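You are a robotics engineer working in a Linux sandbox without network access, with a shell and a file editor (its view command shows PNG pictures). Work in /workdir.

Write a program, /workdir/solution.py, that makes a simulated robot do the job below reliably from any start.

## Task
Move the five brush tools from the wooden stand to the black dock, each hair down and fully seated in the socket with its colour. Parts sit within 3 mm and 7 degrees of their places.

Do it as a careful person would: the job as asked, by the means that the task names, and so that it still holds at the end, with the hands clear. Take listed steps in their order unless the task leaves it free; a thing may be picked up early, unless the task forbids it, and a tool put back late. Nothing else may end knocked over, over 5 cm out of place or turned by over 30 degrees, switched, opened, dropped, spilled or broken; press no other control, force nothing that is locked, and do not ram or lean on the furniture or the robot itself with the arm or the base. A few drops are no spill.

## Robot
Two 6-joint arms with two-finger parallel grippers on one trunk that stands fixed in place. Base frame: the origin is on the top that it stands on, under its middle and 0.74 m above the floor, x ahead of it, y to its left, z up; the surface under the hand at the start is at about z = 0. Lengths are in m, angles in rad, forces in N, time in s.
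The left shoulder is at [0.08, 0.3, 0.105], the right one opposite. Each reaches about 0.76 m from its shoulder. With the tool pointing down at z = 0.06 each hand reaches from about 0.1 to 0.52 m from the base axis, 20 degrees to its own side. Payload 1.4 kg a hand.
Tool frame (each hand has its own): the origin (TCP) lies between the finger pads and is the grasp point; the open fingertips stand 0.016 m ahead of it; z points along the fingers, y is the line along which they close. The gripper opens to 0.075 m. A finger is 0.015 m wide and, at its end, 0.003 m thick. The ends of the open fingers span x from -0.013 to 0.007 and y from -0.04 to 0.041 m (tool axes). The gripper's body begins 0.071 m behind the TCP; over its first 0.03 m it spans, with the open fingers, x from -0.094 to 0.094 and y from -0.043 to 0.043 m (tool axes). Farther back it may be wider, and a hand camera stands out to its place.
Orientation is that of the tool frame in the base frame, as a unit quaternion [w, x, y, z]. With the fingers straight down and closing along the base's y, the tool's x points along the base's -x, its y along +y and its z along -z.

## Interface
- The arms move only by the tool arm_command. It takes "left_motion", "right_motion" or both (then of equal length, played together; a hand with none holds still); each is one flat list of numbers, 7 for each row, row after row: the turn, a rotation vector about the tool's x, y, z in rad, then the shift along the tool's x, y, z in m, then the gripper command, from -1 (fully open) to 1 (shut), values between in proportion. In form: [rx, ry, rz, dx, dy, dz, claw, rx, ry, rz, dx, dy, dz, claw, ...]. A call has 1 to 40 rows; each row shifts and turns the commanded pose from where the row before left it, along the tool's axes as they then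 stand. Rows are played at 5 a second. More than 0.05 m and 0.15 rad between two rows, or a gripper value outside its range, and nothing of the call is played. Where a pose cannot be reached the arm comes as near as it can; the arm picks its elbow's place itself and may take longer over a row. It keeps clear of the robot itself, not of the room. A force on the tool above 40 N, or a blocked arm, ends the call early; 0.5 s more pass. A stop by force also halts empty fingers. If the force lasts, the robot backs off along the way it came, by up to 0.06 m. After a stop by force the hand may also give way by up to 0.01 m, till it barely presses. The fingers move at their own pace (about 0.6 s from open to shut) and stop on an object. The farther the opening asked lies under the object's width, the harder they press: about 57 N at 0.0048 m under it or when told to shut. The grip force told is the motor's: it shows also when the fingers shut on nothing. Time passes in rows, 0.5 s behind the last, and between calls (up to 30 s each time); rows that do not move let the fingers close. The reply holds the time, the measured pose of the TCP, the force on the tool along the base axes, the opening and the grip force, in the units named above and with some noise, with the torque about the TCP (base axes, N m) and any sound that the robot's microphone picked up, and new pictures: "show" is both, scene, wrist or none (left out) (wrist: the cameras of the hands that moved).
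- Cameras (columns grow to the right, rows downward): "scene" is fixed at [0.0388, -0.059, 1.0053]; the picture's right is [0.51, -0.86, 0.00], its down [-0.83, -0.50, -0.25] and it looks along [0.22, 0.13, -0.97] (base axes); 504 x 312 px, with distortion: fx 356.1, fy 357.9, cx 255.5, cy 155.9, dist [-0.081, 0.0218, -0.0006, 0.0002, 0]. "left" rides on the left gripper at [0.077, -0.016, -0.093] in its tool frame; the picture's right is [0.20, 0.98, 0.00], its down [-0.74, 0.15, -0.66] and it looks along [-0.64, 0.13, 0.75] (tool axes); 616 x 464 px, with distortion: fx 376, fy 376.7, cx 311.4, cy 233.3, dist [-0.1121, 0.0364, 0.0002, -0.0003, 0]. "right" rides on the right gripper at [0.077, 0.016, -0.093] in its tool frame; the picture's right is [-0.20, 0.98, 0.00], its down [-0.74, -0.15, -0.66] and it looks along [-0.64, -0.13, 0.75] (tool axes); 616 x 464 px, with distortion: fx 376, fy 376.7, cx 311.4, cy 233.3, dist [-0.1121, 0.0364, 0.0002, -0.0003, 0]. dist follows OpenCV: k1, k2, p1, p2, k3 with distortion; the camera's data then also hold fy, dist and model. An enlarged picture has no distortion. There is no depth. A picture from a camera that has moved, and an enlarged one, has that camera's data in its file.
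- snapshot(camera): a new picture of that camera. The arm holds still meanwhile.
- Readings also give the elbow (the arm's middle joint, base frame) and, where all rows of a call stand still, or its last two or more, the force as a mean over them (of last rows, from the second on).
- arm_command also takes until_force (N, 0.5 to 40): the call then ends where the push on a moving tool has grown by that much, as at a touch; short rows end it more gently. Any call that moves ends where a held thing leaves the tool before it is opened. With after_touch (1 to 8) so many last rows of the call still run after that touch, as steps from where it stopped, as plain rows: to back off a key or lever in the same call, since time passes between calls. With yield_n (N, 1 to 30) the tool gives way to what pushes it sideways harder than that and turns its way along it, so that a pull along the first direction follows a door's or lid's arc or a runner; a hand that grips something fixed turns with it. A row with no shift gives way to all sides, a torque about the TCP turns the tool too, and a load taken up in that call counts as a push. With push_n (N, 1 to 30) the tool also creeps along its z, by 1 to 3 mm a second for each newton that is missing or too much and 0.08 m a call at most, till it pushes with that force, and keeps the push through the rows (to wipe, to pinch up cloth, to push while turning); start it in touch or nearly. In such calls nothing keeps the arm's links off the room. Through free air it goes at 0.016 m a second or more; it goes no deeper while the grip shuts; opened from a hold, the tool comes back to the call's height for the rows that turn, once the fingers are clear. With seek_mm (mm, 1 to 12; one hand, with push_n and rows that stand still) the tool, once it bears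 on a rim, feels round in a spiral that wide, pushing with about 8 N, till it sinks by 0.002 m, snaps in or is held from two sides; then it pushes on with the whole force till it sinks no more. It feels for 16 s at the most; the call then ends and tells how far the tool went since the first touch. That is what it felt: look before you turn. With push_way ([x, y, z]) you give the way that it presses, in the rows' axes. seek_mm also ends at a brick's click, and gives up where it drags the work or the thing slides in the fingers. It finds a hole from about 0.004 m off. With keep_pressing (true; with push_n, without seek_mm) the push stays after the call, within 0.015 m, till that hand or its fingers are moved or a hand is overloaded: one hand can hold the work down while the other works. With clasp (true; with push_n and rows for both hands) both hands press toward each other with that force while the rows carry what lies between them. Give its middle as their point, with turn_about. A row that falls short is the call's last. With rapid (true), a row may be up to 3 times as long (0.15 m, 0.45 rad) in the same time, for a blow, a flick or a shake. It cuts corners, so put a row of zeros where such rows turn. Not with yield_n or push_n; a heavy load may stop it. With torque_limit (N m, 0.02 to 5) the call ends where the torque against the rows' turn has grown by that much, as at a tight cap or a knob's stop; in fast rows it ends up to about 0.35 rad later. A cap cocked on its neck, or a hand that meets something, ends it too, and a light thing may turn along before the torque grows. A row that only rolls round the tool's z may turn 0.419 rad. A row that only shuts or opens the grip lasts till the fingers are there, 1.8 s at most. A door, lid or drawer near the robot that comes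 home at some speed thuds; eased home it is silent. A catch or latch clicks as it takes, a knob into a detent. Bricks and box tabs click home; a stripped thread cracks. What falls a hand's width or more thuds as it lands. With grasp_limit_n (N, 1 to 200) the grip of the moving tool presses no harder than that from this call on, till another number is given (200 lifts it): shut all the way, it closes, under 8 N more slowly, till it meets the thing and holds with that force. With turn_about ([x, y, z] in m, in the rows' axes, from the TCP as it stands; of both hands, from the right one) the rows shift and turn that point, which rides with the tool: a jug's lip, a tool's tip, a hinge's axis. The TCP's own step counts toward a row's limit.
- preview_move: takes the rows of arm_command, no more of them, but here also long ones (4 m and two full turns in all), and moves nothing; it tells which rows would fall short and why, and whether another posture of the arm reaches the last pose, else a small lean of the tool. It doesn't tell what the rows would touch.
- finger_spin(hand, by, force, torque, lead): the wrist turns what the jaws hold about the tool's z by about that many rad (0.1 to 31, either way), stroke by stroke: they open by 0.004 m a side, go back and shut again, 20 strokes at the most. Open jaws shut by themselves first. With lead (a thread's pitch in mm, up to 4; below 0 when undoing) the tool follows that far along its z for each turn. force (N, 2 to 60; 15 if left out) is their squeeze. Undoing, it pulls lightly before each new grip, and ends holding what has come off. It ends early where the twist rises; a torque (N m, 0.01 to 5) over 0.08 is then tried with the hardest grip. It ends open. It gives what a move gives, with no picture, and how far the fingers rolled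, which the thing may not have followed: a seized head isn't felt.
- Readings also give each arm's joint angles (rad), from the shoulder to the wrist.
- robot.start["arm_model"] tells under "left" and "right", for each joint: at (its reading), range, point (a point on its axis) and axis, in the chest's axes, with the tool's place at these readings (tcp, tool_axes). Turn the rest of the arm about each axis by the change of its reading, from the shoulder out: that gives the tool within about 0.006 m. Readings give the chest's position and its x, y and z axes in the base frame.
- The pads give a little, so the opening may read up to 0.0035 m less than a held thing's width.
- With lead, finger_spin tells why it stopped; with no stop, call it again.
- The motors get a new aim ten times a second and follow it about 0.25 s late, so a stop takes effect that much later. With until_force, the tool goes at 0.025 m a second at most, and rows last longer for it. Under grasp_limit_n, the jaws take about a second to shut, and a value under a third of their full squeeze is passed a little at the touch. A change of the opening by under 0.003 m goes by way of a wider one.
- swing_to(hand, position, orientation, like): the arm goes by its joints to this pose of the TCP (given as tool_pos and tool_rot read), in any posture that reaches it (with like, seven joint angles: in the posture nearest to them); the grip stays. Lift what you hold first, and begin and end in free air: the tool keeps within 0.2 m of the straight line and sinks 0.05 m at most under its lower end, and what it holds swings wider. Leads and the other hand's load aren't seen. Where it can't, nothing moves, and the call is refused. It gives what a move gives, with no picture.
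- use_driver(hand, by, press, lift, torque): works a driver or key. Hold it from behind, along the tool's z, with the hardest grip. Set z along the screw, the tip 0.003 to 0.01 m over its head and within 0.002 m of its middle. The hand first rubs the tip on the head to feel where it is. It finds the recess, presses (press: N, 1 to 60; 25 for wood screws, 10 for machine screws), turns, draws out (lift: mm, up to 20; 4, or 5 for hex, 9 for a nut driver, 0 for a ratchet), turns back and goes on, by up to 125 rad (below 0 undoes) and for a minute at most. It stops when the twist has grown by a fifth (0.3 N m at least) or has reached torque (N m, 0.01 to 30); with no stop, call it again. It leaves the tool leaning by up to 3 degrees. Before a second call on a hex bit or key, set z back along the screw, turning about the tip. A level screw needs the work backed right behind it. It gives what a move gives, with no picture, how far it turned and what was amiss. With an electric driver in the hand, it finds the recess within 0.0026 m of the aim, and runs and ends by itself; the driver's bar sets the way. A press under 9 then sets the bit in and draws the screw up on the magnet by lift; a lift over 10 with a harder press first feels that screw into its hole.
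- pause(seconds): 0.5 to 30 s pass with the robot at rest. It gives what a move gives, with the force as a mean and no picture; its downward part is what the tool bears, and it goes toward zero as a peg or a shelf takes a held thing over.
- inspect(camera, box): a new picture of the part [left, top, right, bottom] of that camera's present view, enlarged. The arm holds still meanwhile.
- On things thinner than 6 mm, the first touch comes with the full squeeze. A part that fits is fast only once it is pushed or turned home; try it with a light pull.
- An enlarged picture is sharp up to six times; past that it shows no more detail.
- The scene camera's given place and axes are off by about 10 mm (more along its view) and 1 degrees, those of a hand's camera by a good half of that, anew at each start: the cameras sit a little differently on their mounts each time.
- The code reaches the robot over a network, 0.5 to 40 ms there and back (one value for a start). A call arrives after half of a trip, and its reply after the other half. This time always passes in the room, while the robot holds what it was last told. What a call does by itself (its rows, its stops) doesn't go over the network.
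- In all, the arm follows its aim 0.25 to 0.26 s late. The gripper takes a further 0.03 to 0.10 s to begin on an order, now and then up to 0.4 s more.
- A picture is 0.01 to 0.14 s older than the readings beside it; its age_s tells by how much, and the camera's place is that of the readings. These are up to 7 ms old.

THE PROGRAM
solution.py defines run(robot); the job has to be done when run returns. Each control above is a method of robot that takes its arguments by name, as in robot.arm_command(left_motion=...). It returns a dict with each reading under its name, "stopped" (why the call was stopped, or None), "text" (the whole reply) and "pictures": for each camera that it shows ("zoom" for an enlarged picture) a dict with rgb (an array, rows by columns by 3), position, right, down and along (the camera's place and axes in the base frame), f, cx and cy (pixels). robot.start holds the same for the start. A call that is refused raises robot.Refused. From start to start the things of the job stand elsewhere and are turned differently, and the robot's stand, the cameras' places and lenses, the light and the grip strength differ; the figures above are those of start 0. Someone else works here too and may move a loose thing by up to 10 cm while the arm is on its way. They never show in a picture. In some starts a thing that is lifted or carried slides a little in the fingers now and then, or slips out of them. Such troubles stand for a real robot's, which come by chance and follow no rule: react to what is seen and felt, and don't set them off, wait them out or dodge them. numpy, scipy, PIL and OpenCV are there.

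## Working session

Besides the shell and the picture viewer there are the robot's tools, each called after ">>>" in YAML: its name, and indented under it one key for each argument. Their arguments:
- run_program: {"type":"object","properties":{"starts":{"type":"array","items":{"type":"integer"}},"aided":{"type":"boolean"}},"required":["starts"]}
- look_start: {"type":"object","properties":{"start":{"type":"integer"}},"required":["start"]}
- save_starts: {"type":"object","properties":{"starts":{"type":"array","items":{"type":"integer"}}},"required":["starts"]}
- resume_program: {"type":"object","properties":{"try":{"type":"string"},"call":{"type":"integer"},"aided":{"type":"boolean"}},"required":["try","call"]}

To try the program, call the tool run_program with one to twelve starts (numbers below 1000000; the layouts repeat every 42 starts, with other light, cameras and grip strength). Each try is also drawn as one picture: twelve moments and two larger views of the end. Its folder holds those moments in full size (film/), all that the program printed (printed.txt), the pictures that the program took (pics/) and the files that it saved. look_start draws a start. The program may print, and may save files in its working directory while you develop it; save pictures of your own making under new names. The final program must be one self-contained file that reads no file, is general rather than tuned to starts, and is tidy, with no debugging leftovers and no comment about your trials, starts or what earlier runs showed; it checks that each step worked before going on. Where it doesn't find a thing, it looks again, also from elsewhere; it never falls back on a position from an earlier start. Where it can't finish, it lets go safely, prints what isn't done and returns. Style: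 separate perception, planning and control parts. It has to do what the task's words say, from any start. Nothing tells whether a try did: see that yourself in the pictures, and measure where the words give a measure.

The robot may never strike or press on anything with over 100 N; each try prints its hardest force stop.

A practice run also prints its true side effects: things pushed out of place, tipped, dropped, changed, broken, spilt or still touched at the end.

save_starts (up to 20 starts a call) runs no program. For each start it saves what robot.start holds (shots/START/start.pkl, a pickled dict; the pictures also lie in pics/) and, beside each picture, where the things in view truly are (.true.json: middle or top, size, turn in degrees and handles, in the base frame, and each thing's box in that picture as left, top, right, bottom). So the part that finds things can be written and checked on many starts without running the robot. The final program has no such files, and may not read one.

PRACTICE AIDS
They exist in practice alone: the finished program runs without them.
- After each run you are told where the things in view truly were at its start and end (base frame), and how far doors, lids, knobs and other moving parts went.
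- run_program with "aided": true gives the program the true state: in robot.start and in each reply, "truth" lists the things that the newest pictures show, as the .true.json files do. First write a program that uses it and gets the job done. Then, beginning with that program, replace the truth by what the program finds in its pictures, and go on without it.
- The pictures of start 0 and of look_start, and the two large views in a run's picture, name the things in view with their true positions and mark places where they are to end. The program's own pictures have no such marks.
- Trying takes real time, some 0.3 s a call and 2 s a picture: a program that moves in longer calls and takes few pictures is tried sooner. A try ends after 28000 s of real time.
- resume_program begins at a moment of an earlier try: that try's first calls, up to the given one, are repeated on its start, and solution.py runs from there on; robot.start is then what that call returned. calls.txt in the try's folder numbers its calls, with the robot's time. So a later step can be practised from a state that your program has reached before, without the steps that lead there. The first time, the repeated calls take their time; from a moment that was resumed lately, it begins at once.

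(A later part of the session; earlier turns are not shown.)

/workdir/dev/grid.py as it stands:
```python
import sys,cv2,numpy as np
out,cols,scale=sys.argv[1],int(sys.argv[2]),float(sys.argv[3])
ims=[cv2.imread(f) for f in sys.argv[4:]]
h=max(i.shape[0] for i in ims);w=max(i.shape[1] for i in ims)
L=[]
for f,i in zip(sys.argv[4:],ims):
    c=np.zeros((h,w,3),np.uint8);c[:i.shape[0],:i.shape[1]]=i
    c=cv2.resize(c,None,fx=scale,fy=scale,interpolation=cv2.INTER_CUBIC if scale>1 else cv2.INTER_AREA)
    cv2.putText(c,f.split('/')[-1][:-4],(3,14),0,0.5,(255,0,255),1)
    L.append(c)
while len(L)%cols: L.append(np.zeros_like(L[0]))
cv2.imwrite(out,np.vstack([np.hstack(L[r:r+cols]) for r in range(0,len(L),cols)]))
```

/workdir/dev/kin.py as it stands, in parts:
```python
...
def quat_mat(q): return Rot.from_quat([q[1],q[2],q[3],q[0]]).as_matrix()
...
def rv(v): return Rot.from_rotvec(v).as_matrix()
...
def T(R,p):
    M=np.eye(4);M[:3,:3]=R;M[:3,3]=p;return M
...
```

View /workdir/tmp/g.png

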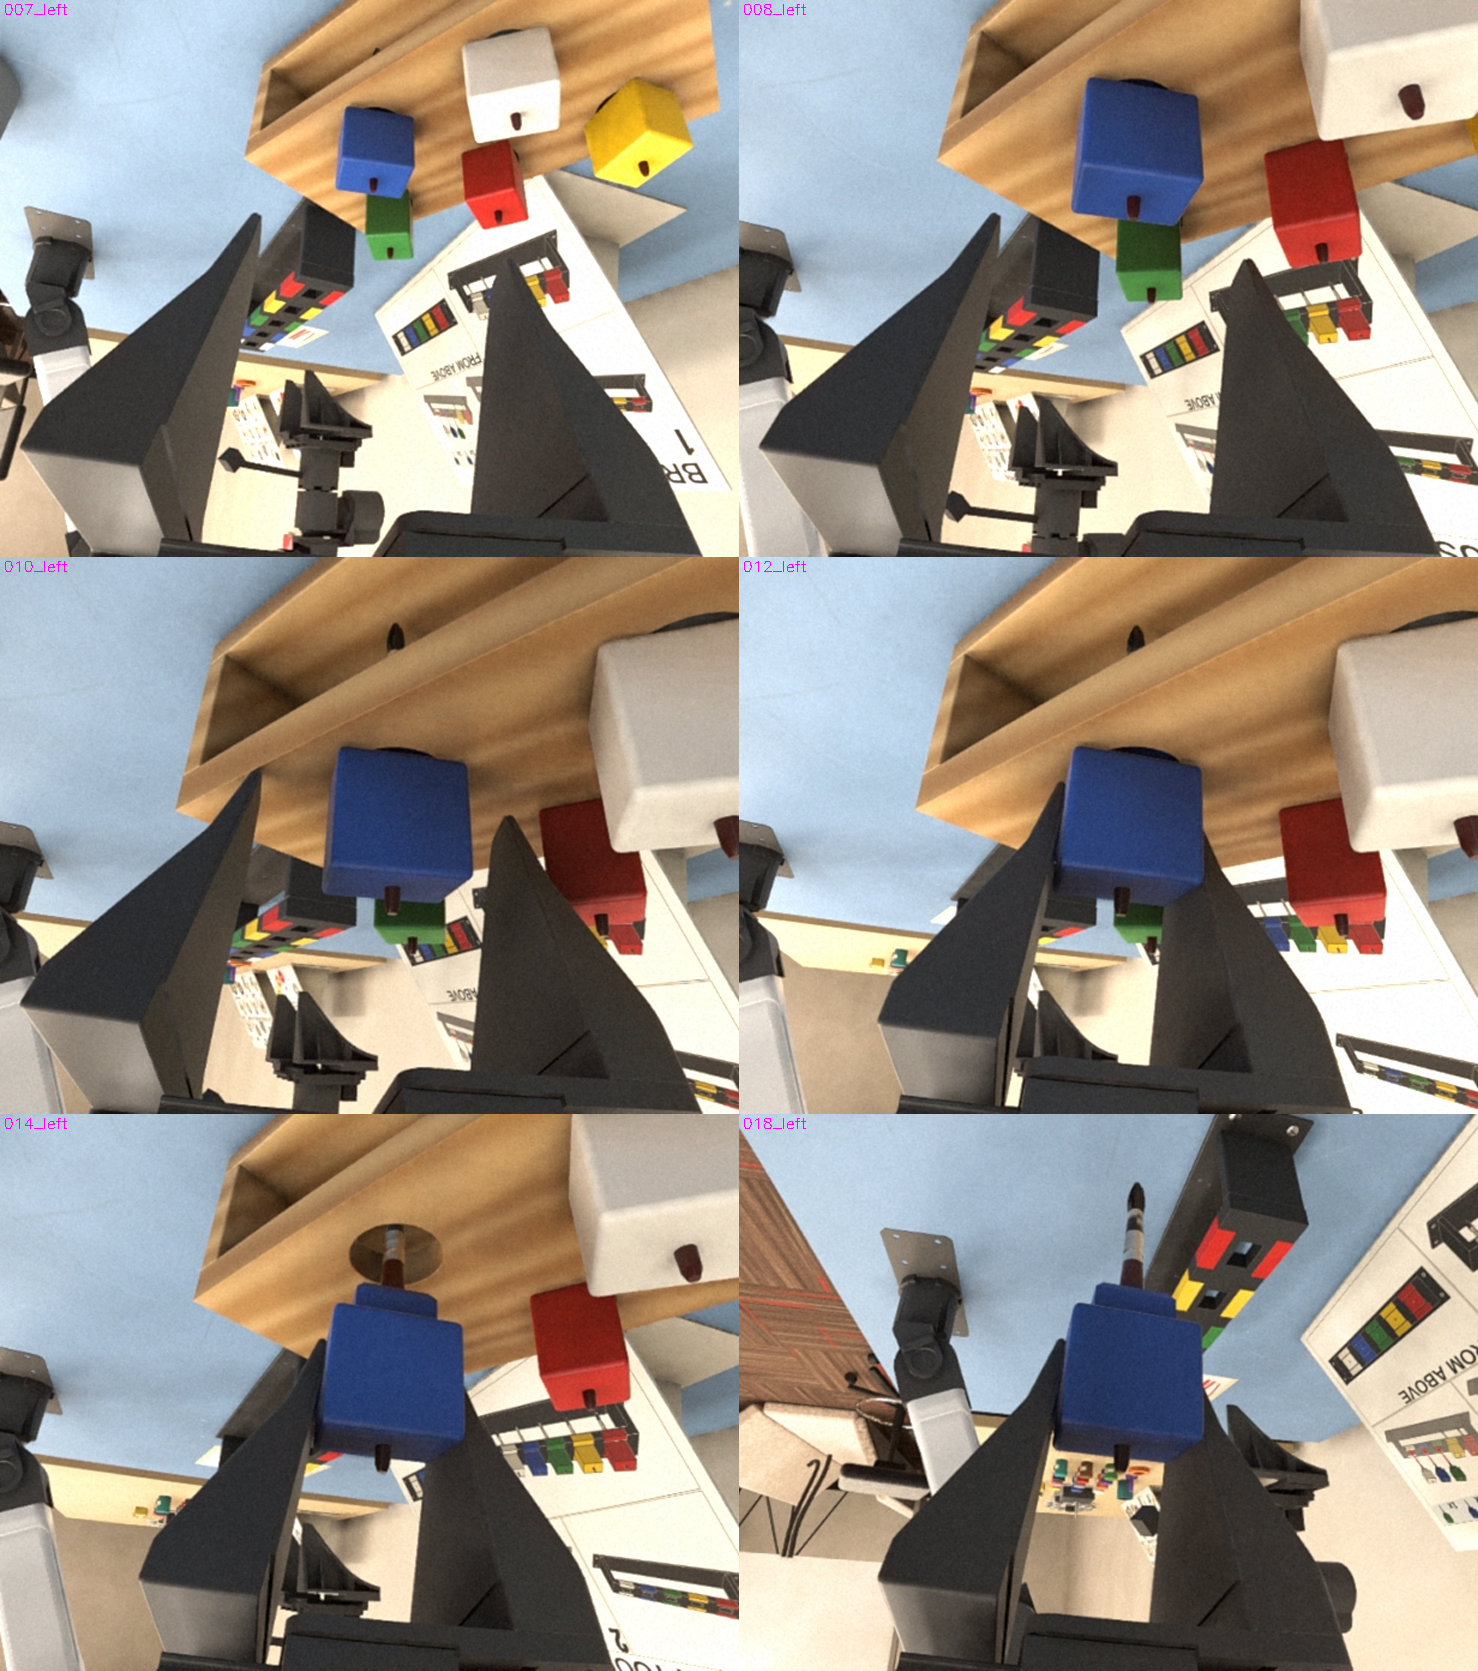

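```bash
cd /workdir; cat > dev/dims0.py <<'E'
import pickle,numpy as np
from kin import *
from scipy.optimize import least_squares
L=pickle.load(open('/workdir/runs/007_start14/log.pkl','rb'))
Z=[r['pictures']['zoom'] for t,r in L if t=='zoom']
def proj(p,P,x):
    R=np.array([p['right'],p['down'],p['along']])@rv(x[:3]);d=(np.array(P)-p['position']-x[3:6])@R.T
    return np.array([p['cx']+p['f']*d[0]/d[2],p['cy']+p['f']*d[1]/d[2]])
names='X Y yaw h pitch pw W pin th sx sy Lh bl bw'.split()
def res(x):
    X,Y,yaw,h,pitch,pw,W,pin,th,sx,sy,Lh,bl,bw=x[6:]
    D=lambda a,b,c:rv([0,0,yaw])@[a,b,c]+[X,Y,0]
    S=lambda a,b,c:rv([0,0,np.radians(-112)])@[a,b,c]+[0.305,0.192,0]
    obs=[(0,S(-.115,-.06,.082),51,144),(0,S(.115,.06,.082),446,164),(0,S(.115,-.06,.082),345,308),(0,S(-.075,.032,.123),179,35),(0,S(0,.032,.123),270,79),(0,S(.075,.032,.123),369,127),(0,S(-.0375,-.032,.123),159,123),(0,S(.0375,-.032,.123),256,175)]
    k=-2*pitch
    o=[(D(-Lh,W,h),1272,24),(D(-Lh,-W,h),1249,149),(D(-Lh,-W,h-th),1245,168),(D(k-pw,W,h),1324,30),(D(k+pw,W,h),1431,42),(D(k-pw,pin,h),1322,56),(D(k+pw,pin,h),1430,69),(D(k-pw,-pin,h),1319,125),(D(k+pw,-pin,h),1430,138),(D(k-pw,-W,h),1317,154),(D(k+pw,-W,h),1430,168),(D(k-pw,-W,h-th),1313,172),(D(k-sx,sy,h),1340,74),(D(k+sx,sy,h),1410,82),(D(k+sx,-sy,h),1409,122),(D(k-sx,-sy,h),1338,114),(D(-bl,bw,.004),1199,122),(D(-bl,-bw,.004),1187,268)]
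    obs+=[(2,P,u-1008,v) for P,u,v in o]
    k=2*pitch
    o=[(D(k-pw,W,h),876,350),(D(k+pw,W,h),982,363),(D(k-pw,pin,h),880,378),(D(k+pw,pin,h),990,391),(D(k-pw,-pin,h),897,447),(D(k-sx,sy,h),905,396),(D(k+sx,sy,h),975,404),(D(k+sx,-sy,h),985,444)]
    obs+=[(4,P,u-504,v-313) for P,u,v in o]
    r=[proj(Z[i],P,x)-[u,v] for i,P,u,v in obs]
    return np.r_[np.ravel(r),x[:3]/0.017,x[3:6]/0.01]
x0=np.r_[np.zeros(6),0.3,-0.13,-1.4,0.07,0.056,0.019,0.026,0.016,0.012,0.012,0.009,0.15,0.17,0.03]
s=least_squares(res,x0);print(np.round(s.fun,1));print(s.x[:6]);print({n:round(v*1e3,1) for n,v in zip(names,s.x[6:])})
E
cd dev; python3 dims0.py
```

```text
[ 0.1 -0.1  2.5 -1.6 -1.9 -1.1 -0.2  0.2  0.4  0.6  0.1  0.5 -0.8  1.
  0.1  0.5 -8.2 -2.4  4.3 -3.   4.5 -2.   0.1 -0.7 -0.8  1.   0.5  0.5
 -0.1  1.4 -0.4  0.1 -0.8  2.  -0.1  0.6 -1.1  1.8 -1.   2.6  0.9 -0.5
  0.4  0.6  0.6 -0.   1.  -1.4  1.9  0.2 -1.8 -0.2 -0.6 -0.1  1.   0.8
  1.4 -0.6  0.4  0.6 -0.5  0.1 -0.9 -1.3 -0.4 -0.1 -0.2 -0.1 -0.2  0.9
 -0.1 -0.5 -0.7  0.5]
[-0.00380723  0.01489337 -0.00153431 -0.00520637 -0.00733737  0.00498159]
{'X': np.float64(319.8), 'Y': np.float64(-186.4), 'yaw': np.float64(-1578.9), 'h': np.float64(83.6), 'pitch': np.float64(57.1), 'pw': np.float64(19.5), 'W': np.float64(27.9), 'pin': np.float64(15.3), 'th': np.float64(13.0), 'sx': np.float64(12.5), 'sy': np.float64(8.7), 'Lh': np.float64(156.1), 'bl': np.float64(173.3), 'bw': np.float64(34.1)}
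```

```bash
cd /workdir; cat > dev/colstat.py <<'E'
import pickle,json,cv2,numpy as np
from kin import *
def proj(p,P):
    d=(np.array(P)-p['position'])@np.array([p['right'],p['down'],p['along']]).T
    x,y=d[0]/d[2],d[1]/d[2];r=x*x+y*y;k=1+p['dist'][0]*r+p['dist'][1]*r*r
    return p['cx']+p['f']*x*k,p['cy']+p['fy']*y*k
S={}
for i in range(50):
    s=pickle.load(open(f'/workdir/shots/{i}/start.pkl','rb'));p=s['pictures']['scene']
    hsv=cv2.cvtColor(p['rgb'].astype(np.float32)/255,cv2.COLOR_RGB2HSV)
    for t in json.load(open(f'/workdir/shots/{i}/pics/000_scene.true.json'))['things']:
        if 'box' not in t or t['name']=='leaflet':continue
        l,u,r,b=t['box'];m=(r-l)//4;n=(b-u)//4
        if 'brush' not in t['name']: m=n=0
        a=hsv[max(0,u+n):b-n,max(0,l+m):r-m].reshape(-1,3)
        if not m: a=a[(a[:,0]>15)&(a[:,0]<42)&(a[:,1]>0.25)]
        if len(a)==0: continue
        a=a.copy();a[:,0]=(a[:,0]+40)%360-40
        S.setdefault(t['name'],[]).append(np.median(a,0))
    a=hsv.reshape(-1,3);a=a[(a[:,0]>180)&(a[:,0]<240)&(a[:,2]>0.35)];S.setdefault('table',[]).append(np.median(a,0))
    for c in('left','right'):
        a=cv2.cvtColor(s['pictures'][c]['rgb'].astype(np.float32)/255,cv2.COLOR_RGB2HSV)
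        S.setdefault('finger',[]).append(np.median((a[330:400,400:450] if c=='left' else a[330:400,160:210]).reshape(-1,3),0))
        a=a.reshape(-1,3);a=a[(a[:,0]>180)&(a[:,0]<240)&(a[:,2]>0.35)];S.setdefault('wtable',[]).append(np.median(a,0))
np.set_printoptions(suppress=True,linewidth=200)
for k,v in S.items():
    print(k,*[np.round(np.percentile(np.array(v)[:,j],[0,4,50,96,100]),2) for j in range(3)])
E
cd dev; python3 colstat.py; cd ..; python3 dev/grid.py tmp/g.png 6 0.42 $(for i in 1 2 3 4 5 6 7 8 9 10 11 12; do echo shots/$i/pics/000_left.png shots/$i/pics/000_right.png; done)
```

```text
yellow brush tool [40.62 41.2  45.72 48.83 50.59] [0.69 0.75 0.81 0.89 0.9 ] [0.51 0.54 0.75 0.95 1.  ]
blue brush tool [ 31.18 218.34 223.91 225.87 226.67] [0.45 0.5  0.59 0.66 0.68] [0.29 0.32 0.53 0.66 0.78]
red brush tool [0.57 2.1  3.25 5.2  6.22] [0.68 0.7  0.77 0.85 0.87] [0.34 0.4  0.63 0.75 0.88]
white brush tool [ 10.   23.   35.   55.2 120. ] [0.   0.03 0.11 0.26 0.4 ] [0.44 0.5  0.85 0.96 1.  ]
green brush tool [103.83 107.21 114.21 121.17 125.61] [0.43 0.43 0.49 0.55 0.6 ] [0.21 0.28 0.44 0.54 0.63]
drying stand [27.22 28.05 30.67 33.46 35.06] [0.4  0.43 0.48 0.53 0.56] [0.41 0.43 0.55 0.66 0.77]
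table [202.86 204.27 210.   214.62 217.14] [0.2  0.2  0.26 0.33 0.35] [0.48 0.51 0.62 0.73 0.82]
finger [ 17.14  23.84  41.43 223.06 260.  ] [0.02 0.03 0.08 0.19 0.24] [0.1  0.11 0.16 0.22 0.24]
wtable [202.29 203.97 209.32 213.75 214.91] [0.17 0.19 0.29 0.36 0.39] [0.47 0.51 0.62 0.78 0.88]
```

View /workdir/tmp/g.png

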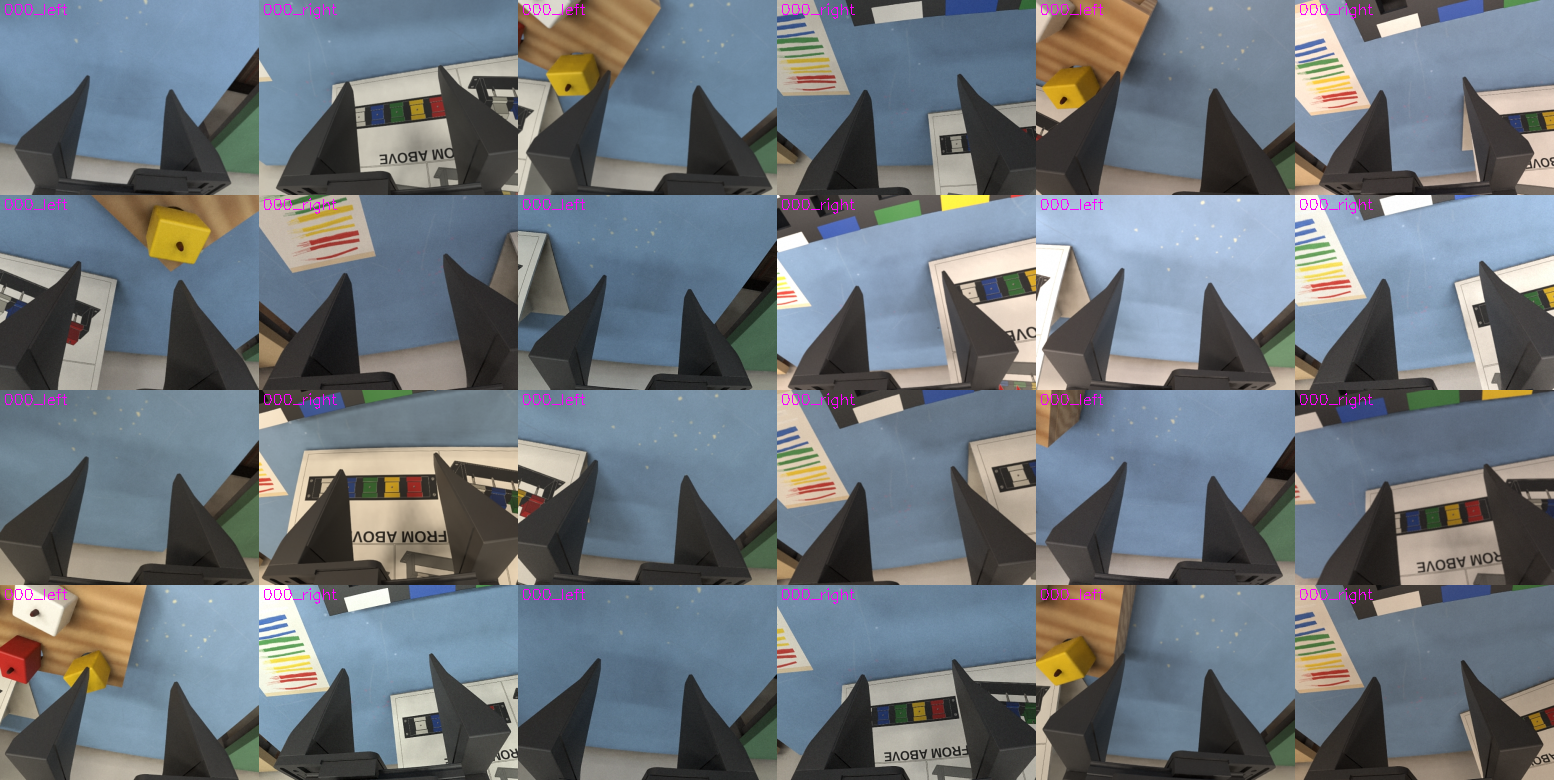

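```bash
cd /workdir; mkdir -p src; cat > dev/camstat.py <<'E'
import pickle,numpy as np
from kin import *
np.set_printoptions(suppress=True,linewidth=200)
A={'left':[],'right':[]}
for i in range(50):
    s=pickle.load(open(f'/workdir/shots/{i}/start.pkl','rb'))
    for a in A:
        p=s['pictures'][a];M=T(quat_mat(s[a+'_tool_rot']),s[a+'_tool_pos']);C=np.linalg.inv(M)@T(np.array([p['right'],p['down'],p['along']]).T,p['position'])
        A[a].append(np.r_[C[:3,3]*1e3,C[:3,2],C[:3,0],p['f'],p['cx'],p['cy'],p['dist'][:2],p['rgb'].shape[:2]])
for a in A: print(np.round(np.percentile(A[a],[0,10,50,90,100],axis=0),3))
E
cd dev; python3 camstat.py; cat > coarse0.py <<'E'
import pickle,cv2,numpy as np,json
from kin import *
def proj(p,P):
    d=(P-p['position'])@np.array([p['right'],p['down'],p['along']]).T
    x,y=d[...,0]/d[...,2],d[...,1]/d[...,2];r=x*x+y*y;k=1+p['dist'][0]*r+p['dist'][1]*r*r
    return (p['cx']+p['f']*x*k).astype(np.float32),(p['cy']+p['fy']*y*k).astype(np.float32)
def ramp(v,a,b): return np.clip((v-a)/(b-a),0,1)
out={}
for i in range(50):
    s=pickle.load(open(f'/workdir/shots/{i}/start.pkl','rb'));p=s['pictures']['scene']
    st=0.003;X,Y=np.meshgrid(np.arange(0.1,0.6,st),np.arange(-0.6,0.3,st),indexing='ij')
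    u,v=proj(p,np.dstack([X,Y,0*X+0.082]));o=cv2.remap(p['rgb'],u,v,cv2.INTER_LINEAR)
    h,sa,va=cv2.split(cv2.cvtColor(o.astype(np.float32)/255,cv2.COLOR_RGB2HSV))
    def hue(c,w): return ramp(np.abs((h-c+180)%360-180),w*1.5,w)*ramp(va,.15,.25)
    M=[hue(2,10)*ramp(sa,.45,.6),hue(48,9)*ramp(sa,.5,.65),hue(115,25)*ramp(sa,.25,.4),hue(224,10)*ramp(sa,.38,.5),ramp(sa,.3,.2)*ramp(va,.45,.6),ramp(va,.4,.3)*ramp(sa,.4,.3)*(va>0)]
    best=(0,)
    for yaw in np.radians(np.arange(-130,-50,2)):
        sc=0
        for k in range(5):
            def sh(m,a,b):
                d=rv([0,0,yaw])[:2,:2]@[a,b]/st
                return cv2.warpAffine(m,np.array([[1,0,-d[1]],[0,1,-d[0]]]),m.shape[::-1])
            c=(k-2)*.056
            sc=sc+sum(sh(M[k],c+a,b) for a in(-.012,0,.012) for b in(-.021,.021))/6*(0.3+0.7*sum(sh(M[5],c+a,b) for a,b in[(.028,0),(-.028,0),(.028,.02),(-.028,-.02)])/4)
        j=np.unravel_index(sc.argmax(),sc.shape)
        if sc[j]>best[0]: best=(sc[j],X[j],Y[j],np.degrees(yaw))
    d={x['name']:x for x in json.load(open(f'/workdir/shots/{i}/pics/000_scene.true.json'))['things']}
    out[i]=best;print(i,np.round(best,3),d['drying stand']['centre'][:2],d['leaflet']['centre'][:2],d['leaflet']['yaw'])
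pickle.dump(out,open('/workdir/tmp/dock0.pkl','wb'))
E
python3 coarse0.py
```

```text
[[ 76.305 -17.258 -93.426  -0.645   0.131   0.753   0.2     0.979  -0.002 376.    311.4   233.3    -0.112   0.036 464.    616.   ]
 [ 76.558 -16.971 -93.21   -0.644   0.131   0.753   0.201   0.979  -0.002 376.    311.4   233.3    -0.112   0.036 464.    616.   ]
 [ 77.203 -16.019 -93.025  -0.643   0.133   0.754   0.202   0.979  -0.    376.    311.4   233.3    -0.112   0.036 464.    616.   ]
 [ 78.29  -15.129 -92.802  -0.642   0.135   0.755   0.204   0.98    0.001 376.    311.4   233.3    -0.112   0.036 464.    616.   ]
 [ 78.665 -14.817 -92.408  -0.641   0.136   0.755   0.205   0.98    0.003 376.    311.4   233.3    -0.112   0.036 464.    616.   ]]
[[ 75.765  14.932 -93.925  -0.645  -0.137   0.753  -0.206   0.978  -0.001 376.    311.4   233.3    -0.112   0.036 464.    616.   ]
 [ 76.655  15.259 -93.737  -0.644  -0.135   0.753  -0.204   0.979  -0.001 376.    311.4   233.3    -0.112   0.036 464.    616.   ]
 [ 77.476  15.819 -93.483  -0.643  -0.133   0.754  -0.202   0.979   0.001 376.    311.4   233.3    -0.112   0.036 464.    616.   ]
 [ 78.108  16.782 -93.306  -0.642  -0.132   0.755  -0.201   0.98    0.002 376.    311.4   233.3    -0.112   0.036 464.    616.   ]
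 [ 78.473  17.065 -92.145  -0.641  -0.131   0.756  -0.2     0.98    0.004 376.    311.4   233.3    -0.112   0.036 464.    616.   ]]
0 [  4.995   0.259  -0.108 -90.   ] [0.313, 0.217] [0.581, -0.053] -95.0
1 [  4.985   0.274  -0.276 -90.   ] [0.261, 0.024] [0.553, -0.2] -86.0
2 [  4.785   0.322  -0.198 -90.   ] [0.364, 0.161] [0.641, -0.069] -85.0
3 [  4.728   0.301  -0.183 -90.   ] [0.387, 0.144] [0.623, -0.047] -97.0
4 [  4.804   0.256  -0.093 -90.   ] [0.298, 0.28] [0.574, 0.076] -95.0
5 [  3.809   0.319  -0.303 -90.   ] [0.23, 0.07] [0.528, -0.055] -86.0
6 [  3.763   0.334  -0.195 -90.   ] [0.233, 0.124] [0.568, -0.048] -83.0
7 [  4.938   0.319  -0.267 -90.   ] [0.289, 0.06] [0.539, -0.247] -99.0
8 [  4.818   0.331  -0.189 -90.   ] [0.201, 0.029] [0.542, -0.001] -92.0
9 [  4.5     0.325  -0.285 -90.   ] [0.313, 0.081] [0.565, -0.203] -86.0
10 [  3.844   0.334  -0.204 -90.   ] [0.393, 0.176] [0.623, -0.108] -89.0
11 [  4.869   0.271  -0.234 -90.   ] [0.255, 0.122] [0.584, -0.23] -89.0
12 [  4.237   0.322  -0.225 -92.   ] [0.373, 0.133] [0.633, -0.021] -69.0
13 [  3.869   0.28   -0.222 -90.   ] [0.18, 0.042] [0.583, -0.114] -73.0
14 [  5.      0.31   -0.177 -90.   ] [0.305, 0.192] [0.573, -0.062] -80.0
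15 [  4.989   0.292  -0.138 -90.   ] [0.209, 0.187] [0.599, 0.021] -95.0
16 [ 4.597e+00  2.740e-01 -8.100e-02 -9.000e+01] [0.353, 0.232] [0.589, 0.065] -103.0
17 [  4.784   0.337  -0.189 -90.   ] [0.384, 0.15] [0.666, -0.074] -89.0
18 [  2.532   0.325  -0.306 -90.   ] [0.249, 0.062] [0.597, -0.26] -88.0
19 [  3.97    0.295  -0.225 -90.   ] [0.193, 0.1] [0.515, -0.18] -92.0
20 [  1.214   0.337  -0.228 -92.   ] [0.361, 0.141] [0.613, -0.084] -85.0
21 [  4.873   0.313  -0.204 -90.   ] [0.238, 0.137] [0.61, -0.173] -73.0
22 [  4.449   0.349  -0.177 -90.   ] [0.317, 0.196] [0.558, -0.161] -93.0
23 [  2.45    0.331  -0.291 -88.   ] [0.263, 0.065] [0.659, -0.18] -76.0
24 [  4.426   0.322  -0.198 -90.   ] [0.352, 0.199] [0.648, -0.044] -87.0
25 [  4.867   0.286  -0.174 -90.   ] [0.354, 0.109] [0.607, -0.105] -75.0
26 [  4.666   0.337  -0.201 -92.   ] [0.203, 0.075] [0.551, -0.144] -70.0
27 [  4.414   0.31   -0.201 -90.   ] [0.374, 0.128] [0.658, -0.08] -85.0
28 [  4.317   0.343  -0.18  -90.   ] [0.343, 0.152] [0.647, -0.172] -95.0
29 [  4.974   0.298  -0.18  -90.   ] [0.35, 0.163] [0.571, -0.028] -92.0
30 [  2.298   0.328  -0.189 -90.   ] [0.349, 0.188] [0.638, -0.174] -89.0
31 [  4.582   0.262  -0.234 -92.   ] [0.351, 0.132] [0.473, -0.222] -92.0
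32 [  4.042   0.28   -0.219 -90.   ] [0.204, 0.093] [0.464, -0.185] -77.0
33 [  4.401   0.322  -0.246 -90.   ] [0.213, 0.025] [0.648, -0.229] -106.0
34 [  2.123   0.337  -0.282 -90.   ] [0.306, 0.03] [0.607, -0.274] -86.0
35 [  3.865   0.337  -0.306 -90.   ] [0.352, 0.087] [0.592, -0.066] -106.0
36 [  2.367   0.268  -0.219 -90.   ] [0.186, 0.015] [0.547, -0.227] -85.0
37 [  4.891   0.289  -0.135 -90.   ] [0.272, 0.231] [0.57, -0.112] -100.0
38 [  2.187   0.358  -0.198 -90.   ] [0.375, 0.171] [0.634, -0.164] -107.0
39 [  4.138   0.343  -0.294 -90.   ] [0.307, 0.054] [0.568, -0.097] -90.0
40 [  2.759   0.325  -0.198 -90.   ] [0.336, 0.146] [0.635, -0.206] -99.0
41 [  4.966   0.322  -0.18  -90.   ] [0.212, 0.109] [0.574, -0.115] -95.0
42 [  4.865   0.28   -0.144 -90.   ] [0.313, 0.217] [0.581, -0.053] -95.0
43 [  2.678   0.265  -0.3   -90.   ] [0.261, 0.024] [0.553, -0.2] -86.0
44 [  4.996   0.352  -0.186 -90.   ] [0.364, 0.161] [0.641, -0.069] -85.0
45 [  4.998   0.334  -0.189 -90.   ] [0.387, 0.144] [0.623, -0.047] -97.0
46 [ 4.989e+00  2.860e-01 -8.100e-02 -9.000e+01] [0.298, 0.28] [0.574, 0.076] -95.0
47 [  3.48    0.34   -0.279 -92.   ] [0.23, 0.07] [0.528, -0.055] -86.0
48 [  4.929   0.328  -0.177 -90.   ] [0.233, 0.124] [0.568, -0.048] -83.0
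49 [  3.823   0.331  -0.258 -90.   ] [0.289, 0.06] [0.539, -0.247] -99.0
```

```bash
cd /workdir; cat > src/a_geometry.py <<'E'
# ---------------------------------------------------------------- geometry

def rotation(vector):
    """Rotation matrix of a rotation vector."""
    return cv2.Rodrigues(np.asarray(vector, float))[0]


def rotation_vector(matrix):
    return Rotation.from_matrix(matrix[:3, :3]).as_rotvec()


def frame(rot=None, place=(0, 0, 0)):
    pose = np.eye(4)
    if rot is not None:
        pose[:3, :3] = rot
    pose[:3, 3] = place
    return pose


def upright(place, yaw):
    return frame(rotation([0, 0, yaw]), place)


def inverse(pose):
    return frame(pose[:3, :3].T, -pose[:3, :3].T @ pose[:3, 3])


def moved(pose, points):
    return np.asarray(points) @ pose[:3, :3].T + pose[:3, 3]


def shifted(pose, shift):
    return frame(pose[:3, :3], pose[:3, 3] + shift)


def raised(pose, height):
    return shifted(pose, [0, 0, height])


def nudged(pose, step):
    """The pose turned by step[:3] and shifted by step[3:], in its own axes."""
    return pose @ frame(rotation(step[:3]), step[3:])


def offset(start, end):
    """The step that nudges start into end."""
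    relative = inverse(start) @ end
    return np.r_[rotation_vector(relative), relative[:3, 3]]


def gap(one, other):
    """Distance and angle between two poses."""
    step = offset(one, other)
    return np.linalg.norm(step[3:]), np.linalg.norm(step[:3])


def yaw_of(pose):
    return math.atan2(pose[1, 0], pose[0, 0])


def lean_of(pose):
    return math.acos(min(1.0, pose[2, 2]))


def wrapped(angle, period=2 * math.pi):
    return (angle + period / 2) % period - period / 2


def hand_pose(place, heading, tilt):
    """Fingers down, leaning by tilt so that they point toward the heading."""
    return frame(rotation([0, 0, heading]) @ rotation([0, -tilt, 0]) @ np.diag([-1.0, 1, -1]), place)


class Kinematics:
    """One arm: a base yaw, three parallel pitch joints, a side lean and a roll."""

    JOINTS = [0, 1, 3, 4, 5, 6]

    def __init__(self, model, chest):
        self.rest = np.array(model["at"])[self.JOINTS]
        self.low, self.high = np.array(model["range"])[self.JOINTS].T
        self.points = np.array(model["point"])[self.JOINTS] + chest
        self.axes = np.array(model["axis"])[self.JOINTS]
        self.axes /= np.linalg.norm(self.axes, axis=1)[:, None]
        left, _, right = np.linalg.svd(np.array(model["tool_axes"]).T)
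        self.tool = frame(left @ right, np.array(model["tcp"]) + chest)
        self.base = self.points[0]
        self.wrist = self.points[5] + self.axes[5] * ((self.points[4] - self.points[5]) @ self.axes[5])
        self.wrist_in_tool = moved(inverse(self.tool), self.wrist)
        self.shoulder = (np.linalg.norm((self.points[1] - self.base)[:2]), self.points[1][2])
        self.lengths = np.linalg.norm(np.diff([*self.points[1:4], self.wrist], axis=0), axis=1)
        self.signs = np.sign([self.axes[0][2], *self.axes[1:4, 1], self.axes[4][0], -self.axes[5][2]])
        self.zero = self.rest - self.signs * self._angles(self.tool)

    def _angles(self, pose):
        wrist = pose[:3, :3] @ self.wrist_in_tool + pose[:3, 3]
        dx, dy = wrist[0] - self.base[0], wrist[1] - self.base[1]
        yaw = math.atan2(dy, dx)
        cos, sin = math.cos(yaw), math.sin(yaw)
        rot = np.array([[cos, sin, 0], [-sin, cos, 0], [0, 0, 1]]) @ pose[:3, :3]
        pitch = math.atan2(rot[0, 2], -rot[2, 2])
        side = math.asin(max(-1.0, min(1.0, rot[1, 2])))
        roll = math.atan2(rot[1, 0], rot[1, 1])
        upper, fore, last = self.lengths
        out = math.hypot(dx, dy) - self.shoulder[0] - last * math.sin(pitch)
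        up = wrist[2] - self.shoulder[1] + last * math.cos(pitch)
        bend = (out * out + up * up - upper * upper - fore * fore) / (2 * upper * fore)
        if abs(bend) > 1:
            return None
        bend = math.acos(bend)
        rise = math.atan2(up, out) + math.atan2(fore * math.sin(bend), upper + fore * math.cos(bend))
        return np.array([yaw, -rise, bend, rise - bend - pitch, side, roll])

    def solve(self, pose):
        """Joint angles of a pose, regardless of their limits; None beyond the arm's length."""
        angles = self._angles(pose)
        return None if angles is None else self.zero + self.signs * angles

    def margin(self, pose):
        """How far, in rad, the pose keeps from the joint limits and from a stretched elbow."""
        angles = self._angles(pose)
        if angles is None:
            return -1.0
        joints = self.zero + self.signs * angles
        return min((joints - self.low).min(), (self.high - joints).min(), (angles[2] - 0.25) / 2.5)

    def chain(self, joints):
        """Tool pose, and a point on each joint's axis with the axis, at these joint angles."""
        pose, points, axes = np.eye(4), [], []
        for point, axis, turn in zip(self.points, self.axes, joints - self.rest):
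            points.append(moved(pose, point))
            axes.append(pose[:3, :3] @ axis)
            rot = rotation(axis * turn)
            pose = pose @ frame(rot, point - rot @ point)
        return pose @ self.tool, np.array(points), np.array(axes)
E
cat > dev/feas.py <<'E'
import math,pickle,json,cv2,numpy as np
from scipy.spatial.transform import Rotation
exec(open('/workdir/src/a_geometry.py').read())
s=pickle.load(open('/workdir/shots/0/start.pkl','rb'))
K={a:Kinematics(s['arm_model'][a],np.array(s['chest position'])) for a in('left','right')}
for a in K:
    e=[]
    for _ in range(200):
        q=K[a].rest+np.random.uniform(-.6,.6,6)*[1,.7,1,.5,1,2];e.append(np.abs(K[a].solve(K[a].chain(q)[0])-q).max())
    print(a,np.percentile(e,[50,95]),K[a].lengths,K[a].wrist_in_tool,K[a].zero)
D=pickle.load(open('/workdir/tmp/dock0.pkl','rb'))
def ok(a,p,h,t,lift,m=0.1): return min(K[a].margin(hand_pose([p[0],p[1],z],h,t)) for z in(0.104,0.104+lift))>m
holes=[]
for i in range(42):
    d={x['name']:x for x in json.load(open(f'/workdir/shots/{i}/pics/000_scene.true.json'))['things']}
    if len(d)<7: continue
    row=[]
    for k,c in enumerate(['red','yellow','green','blue','white']):
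        b=d[c+' brush tool'];q=(D[i][1]+0.005,D[i][2]-(k-2)*0.056);best=(99,);free=(99,)
        for a in K:
          for hd in(-90,0,90):
            for t in range(0,62,2):
                if t>=best[0] and t>=free[0]: break
                if not ok(a,q,np.radians(hd),np.radians(t),0.085): continue
                for f in(0,180):
                    if t<best[0] and ok(a,b['centre'],np.radians(b['yaw']+hd+90+f),np.radians(t),0.085): best=(t,a[0],hd)
                if t<free[0] and any(ok(a,b['centre'],np.radians(h),np.radians(t),0.085) for h in range(-120,120,15)): free=(t,)
        row.append('%-14s(%d)'%(' '.join(map(str,best)),free[0]))
    print('%2d'%i,' | '.join(row))
print('min tilt vs radius, for off-radial heading')
for off in(0,30,45,60,75):
    print(off,[(r,next((t for t in range(0,80) if ok('right',(0.06+r,-0.3),np.radians(off),np.radians(t),0.085)),None)) for r in(.15,.2,.25,.3,.35,.4,.45,.5,.55,.6)])
E
python3 dev/feas.py
```

```text
left [3.71271634e-05 1.15342992e-04] [0.2640567  0.25223905 0.07396771] [-4.40231183e-02 -3.26531604e-05 -1.66258418e-01] [6.89377565e-05 1.57081203e+00 2.39951032e-01 1.33080126e+00
 1.57077056e+00 5.67253774e-05]
right [6.62348700e-05 1.45803318e-04] [0.26405691 0.25230634 0.07401108] [-4.40673745e-02  5.81478375e-05 -1.66366600e-01] [-5.41086083e-05  1.57107635e+00  2.39921849e-01  1.33060969e+00
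  1.57068285e+00 -1.35902223e-04]
 0 16 l -90      (16) | 20 l -90      (20) | 26 l -90      (26) | 38 r 90       (36) | 99            (46)
 1 20 r 0        (18) | 26 r 0        (24) | 14 r 0        (14) | 99            (12) | 99            (16)
 2 30 l -90      (30) | 40 l -90      (40) | 32 r 0        (30) | 48 r 0        (34) | 99            (48)
 3 24 l -90      (24) | 34 l -90      (34) | 32 r 0        (32) | 54 l -90      (34) | 99            (48)
 4 14 l -90      (14) | 28 l 0        (18) | 22 l -90      (22) | 32 l -90      (32) | 44 l -90      (44)
 5 18 r 0        (18) | 36 r 0        (30) | 12 r 0        (12) | 20 r 0        (14) | 26 r -90      (20)
 6 32 l -90      (30) | 38 r 0        (38) | 28 r 0        (24) | 60 l -90      (18) | 36 r 0        (24)
 7 28 r 90       (24) | 32 r 0        (32) | 22 r 0        (18) | 99            (16) | 32 r 0        (18)
 8 16 r 0        (16) | 20 r 90       (20) | 12 r 0        (10) | 12 r 0        (12) | 26 r 0        (18)
 9 26 r 0        (26) | 48 r 0        (40) | 16 r 0        (16) | 26 r 0        (18) | 99            (30)
10 32 l -90      (32) | 42 l -90      (42) | 42 r 0        (40) | 99            (38) | 99            (50)
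11 30 l -90      (30) | 40 l -90      (40) | 20 r 0        (20) | 99            (18) | 99            (28)
12 34 l -90      (34) | 44 l -90      (44) | 30 r 0        (30) | 60 r 0        (30) | 99            (42)
13 14 r 0        (14) | 26 r 0        (22) | 10 r 0        (10) | 14 r 0        (12) | 99            (16)
14 24 l -90      (24) | 34 l -90      (34) | 30 r 0        (28) | 42 r 0        (34) | 99            (50)
15 20 l -90      (20) | 24 l -90      (24) | 24 r 0        (24) | 30 r 90       (26) | 99            (40)
16 16 l -90      (16) | 20 l -90      (18) | 22 l -90      (22) | 32 l -90      (32) | 99            (42)
17 30 l -90      (30) | 40 l -90      (40) | 30 r 0        (30) | 46 r 0        (36) | 99            (50)
18 18 r 0        (18) | 38 r 0        (30) | 12 r 0        (12) | 18 r 0        (14) | 26 r -90      (22)
19 26 r 0        (22) | 32 r 0        (32) | 18 r 0        (16) | 99            (14) | 99            (20)
20 38 l -90      (38) | 46 l -90      (46) | 40 r 0        (36) | 99            (30) | 99            (40)
21 28 r 0        (28) | 40 l -90      (40) | 18 r 0        (16) | 24 r 0        (20) | 99            (34)
22 30 l -90      (30) | 40 l -90      (40) | 32 r 0        (30) | 44 r 0        (36) | 99            (52)
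23 26 r 90       (22) | 30 r 0        (30) | 22 r 0        (18) | 99            (14) | 30 r 0        (18)
24 30 l -90      (30) | 40 l -90      (40) | 44 r 0        (42) | 99            (38) | 99            (50)
25 22 l -90      (22) | 30 l -90      (30) | 24 r 0        (24) | 46 r 0        (24) | 99            (38)
26 18 r 0        (18) | 36 r 0        (30) | 12 r 0        (12) | 18 r 0        (14) | 99            (20)
27 28 l -90      (28) | 38 l -90      (38) | 48 l -90      (40) | 99            (30) | 50 r 0        (36)
28 30 l -90      (30) | 40 l -90      (40) | 34 r 0        (34) | 99            (30) | 99            (40)
29 24 l -90      (24) | 34 l -90      (34) | 32 r 0        (32) | 52 l -90      (32) | 99            (46)
30 30 l -90      (30) | 40 l -90      (40) | 34 r 0        (32) | 48 r 0        (38) | 99            (52)
31 28 l -90      (28) | 38 l -90      (38) | 30 r 0        (30) | 99            (28) | 99            (40)
32 24 r 0        (20) | 32 r 0        (32) | 18 r 0        (16) | 58 l -90      (14) | 99            (20)
34 26 r 90       (20) | 30 r 0        (30) | 20 r 0        (18) | 99            (14) | 32 r 0        (18)
35 36 r 0        (34) | 48 r 0        (46) | 22 r 0        (22) | 99            (20) | 34 r -90      (32)
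36 12 r 0        (12) | 22 r 90       (18) | 10 r 0        (10) | 12 r 0        (10) | 30 r 0        (14)
37 20 l -90      (20) | 36 l 0        (24) | 34 l -90      (32) | 44 l -90      (40) | 54 l -90      (54)
38 36 l -90      (36) | 46 l -90      (46) | 34 r 0        (34) | 56 r 0        (36) | 99            (50)
39 30 r 90       (26) | 30 r 0        (30) | 30 r 0        (22) | 34 r 0        (16) | 24 r 0        (18)
40 30 l -90      (30) | 40 l -90      (40) | 30 r 0        (30) | 99            (28) | 99            (40)
41 20 r 0        (20) | 36 l -90      (34) | 16 r 0        (14) | 18 r 0        (18) | 46 r 0        (28)
min tilt vs radius, for off-radial heading
0 [(0.15, 17), (0.2, 11), (0.25, 9), (0.3, 10), (0.35, 12), (0.4, 16), (0.45, 22), (0.5, 32), (0.55, 42), (0.6, 51)]
30 [(0.15, 21), (0.2, 13), (0.25, 11), (0.3, 11), (0.35, 14), (0.4, 18), (0.45, 24), (0.5, 35), (0.55, 46), (0.6, 57)]
45 [(0.15, None), (0.2, 17), (0.25, 13), (0.3, 13), (0.35, 16), (0.4, 21), (0.45, 28), (0.5, 41), (0.55, 53), (0.6, 65)]
60 [(0.15, None), (0.2, None), (0.25, 20), (0.3, 19), (0.35, 23), (0.4, 29), (0.45, 38), (0.5, 53), (0.55, 68), (0.6, None)]
75 [(0.15, None), (0.2, None), (0.25, None), (0.3, None), (0.35, None), (0.4, None), (0.45, None), (0.5, None), (0.55, None), (0.6, None)]
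```

```bash
cd /workdir; cat > src/0_head.py <<'E'
"""Moves the five brush tools from the wooden stand into the dock's sockets of their colours."""

import itertools
import math

import cv2
import numpy as np
from scipy.optimize import least_squares
from scipy.spatial.transform import Rotation

E
cat > dev/fingers0.py <<'E'
import pickle,cv2,numpy as np
# mean / sample finger silhouettes
ims=[]
for a,i in(('left',1),('right',4)):
    s=pickle.load(open(f'/workdir/shots/{i}/start.pkl','rb'));im=s['pictures'][a]['rgb'][:,:,::-1]
    im=(255*(im/255.)**0.55).astype(np.uint8)[120:]
    im=cv2.resize(im,None,fx=2,fy=2,interpolation=cv2.INTER_CUBIC)
    for x in range(0,616,50): cv2.line(im,(2*x,0),(2*x,12),(0,0,255));cv2.putText(im,str(x),(2*x,24),0,.4,(0,0,255))
    for y in range(150,464,50): cv2.line(im,(0,2*(y-120)),(12,2*(y-120)),(0,0,255));cv2.putText(im,str(y),(14,2*(y-120)),0,.4,(0,0,255))
    ims.append(im)
cv2.imwrite('/workdir/tmp/g.png',np.vstack(ims))
L=pickle.load(open('/workdir/runs/007_start14/log.pkl','rb'));print([r['text'].split('\n')[-3:] for t,r in L[6:8]])
E
python3 dev/fingers0.py
```

```text
[['chest position: [-0.0001, -0.0, 0.105]', 'chest axes: [[1.0, 0.0, 0.0], [0.0, 1.0, 0.0], [0.0, 0.0, 1.0]]', 'head pan, tilt: [0.154, 0.874]'], ['chest position: [-0.0001, -0.0, 0.105]', 'chest axes: [[1.0, 0.0, 0.0], [0.0, 1.0, 0.0], [0.0, 0.0, 1.0]]', 'head pan, tilt: [0.154, 0.874]']]
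```

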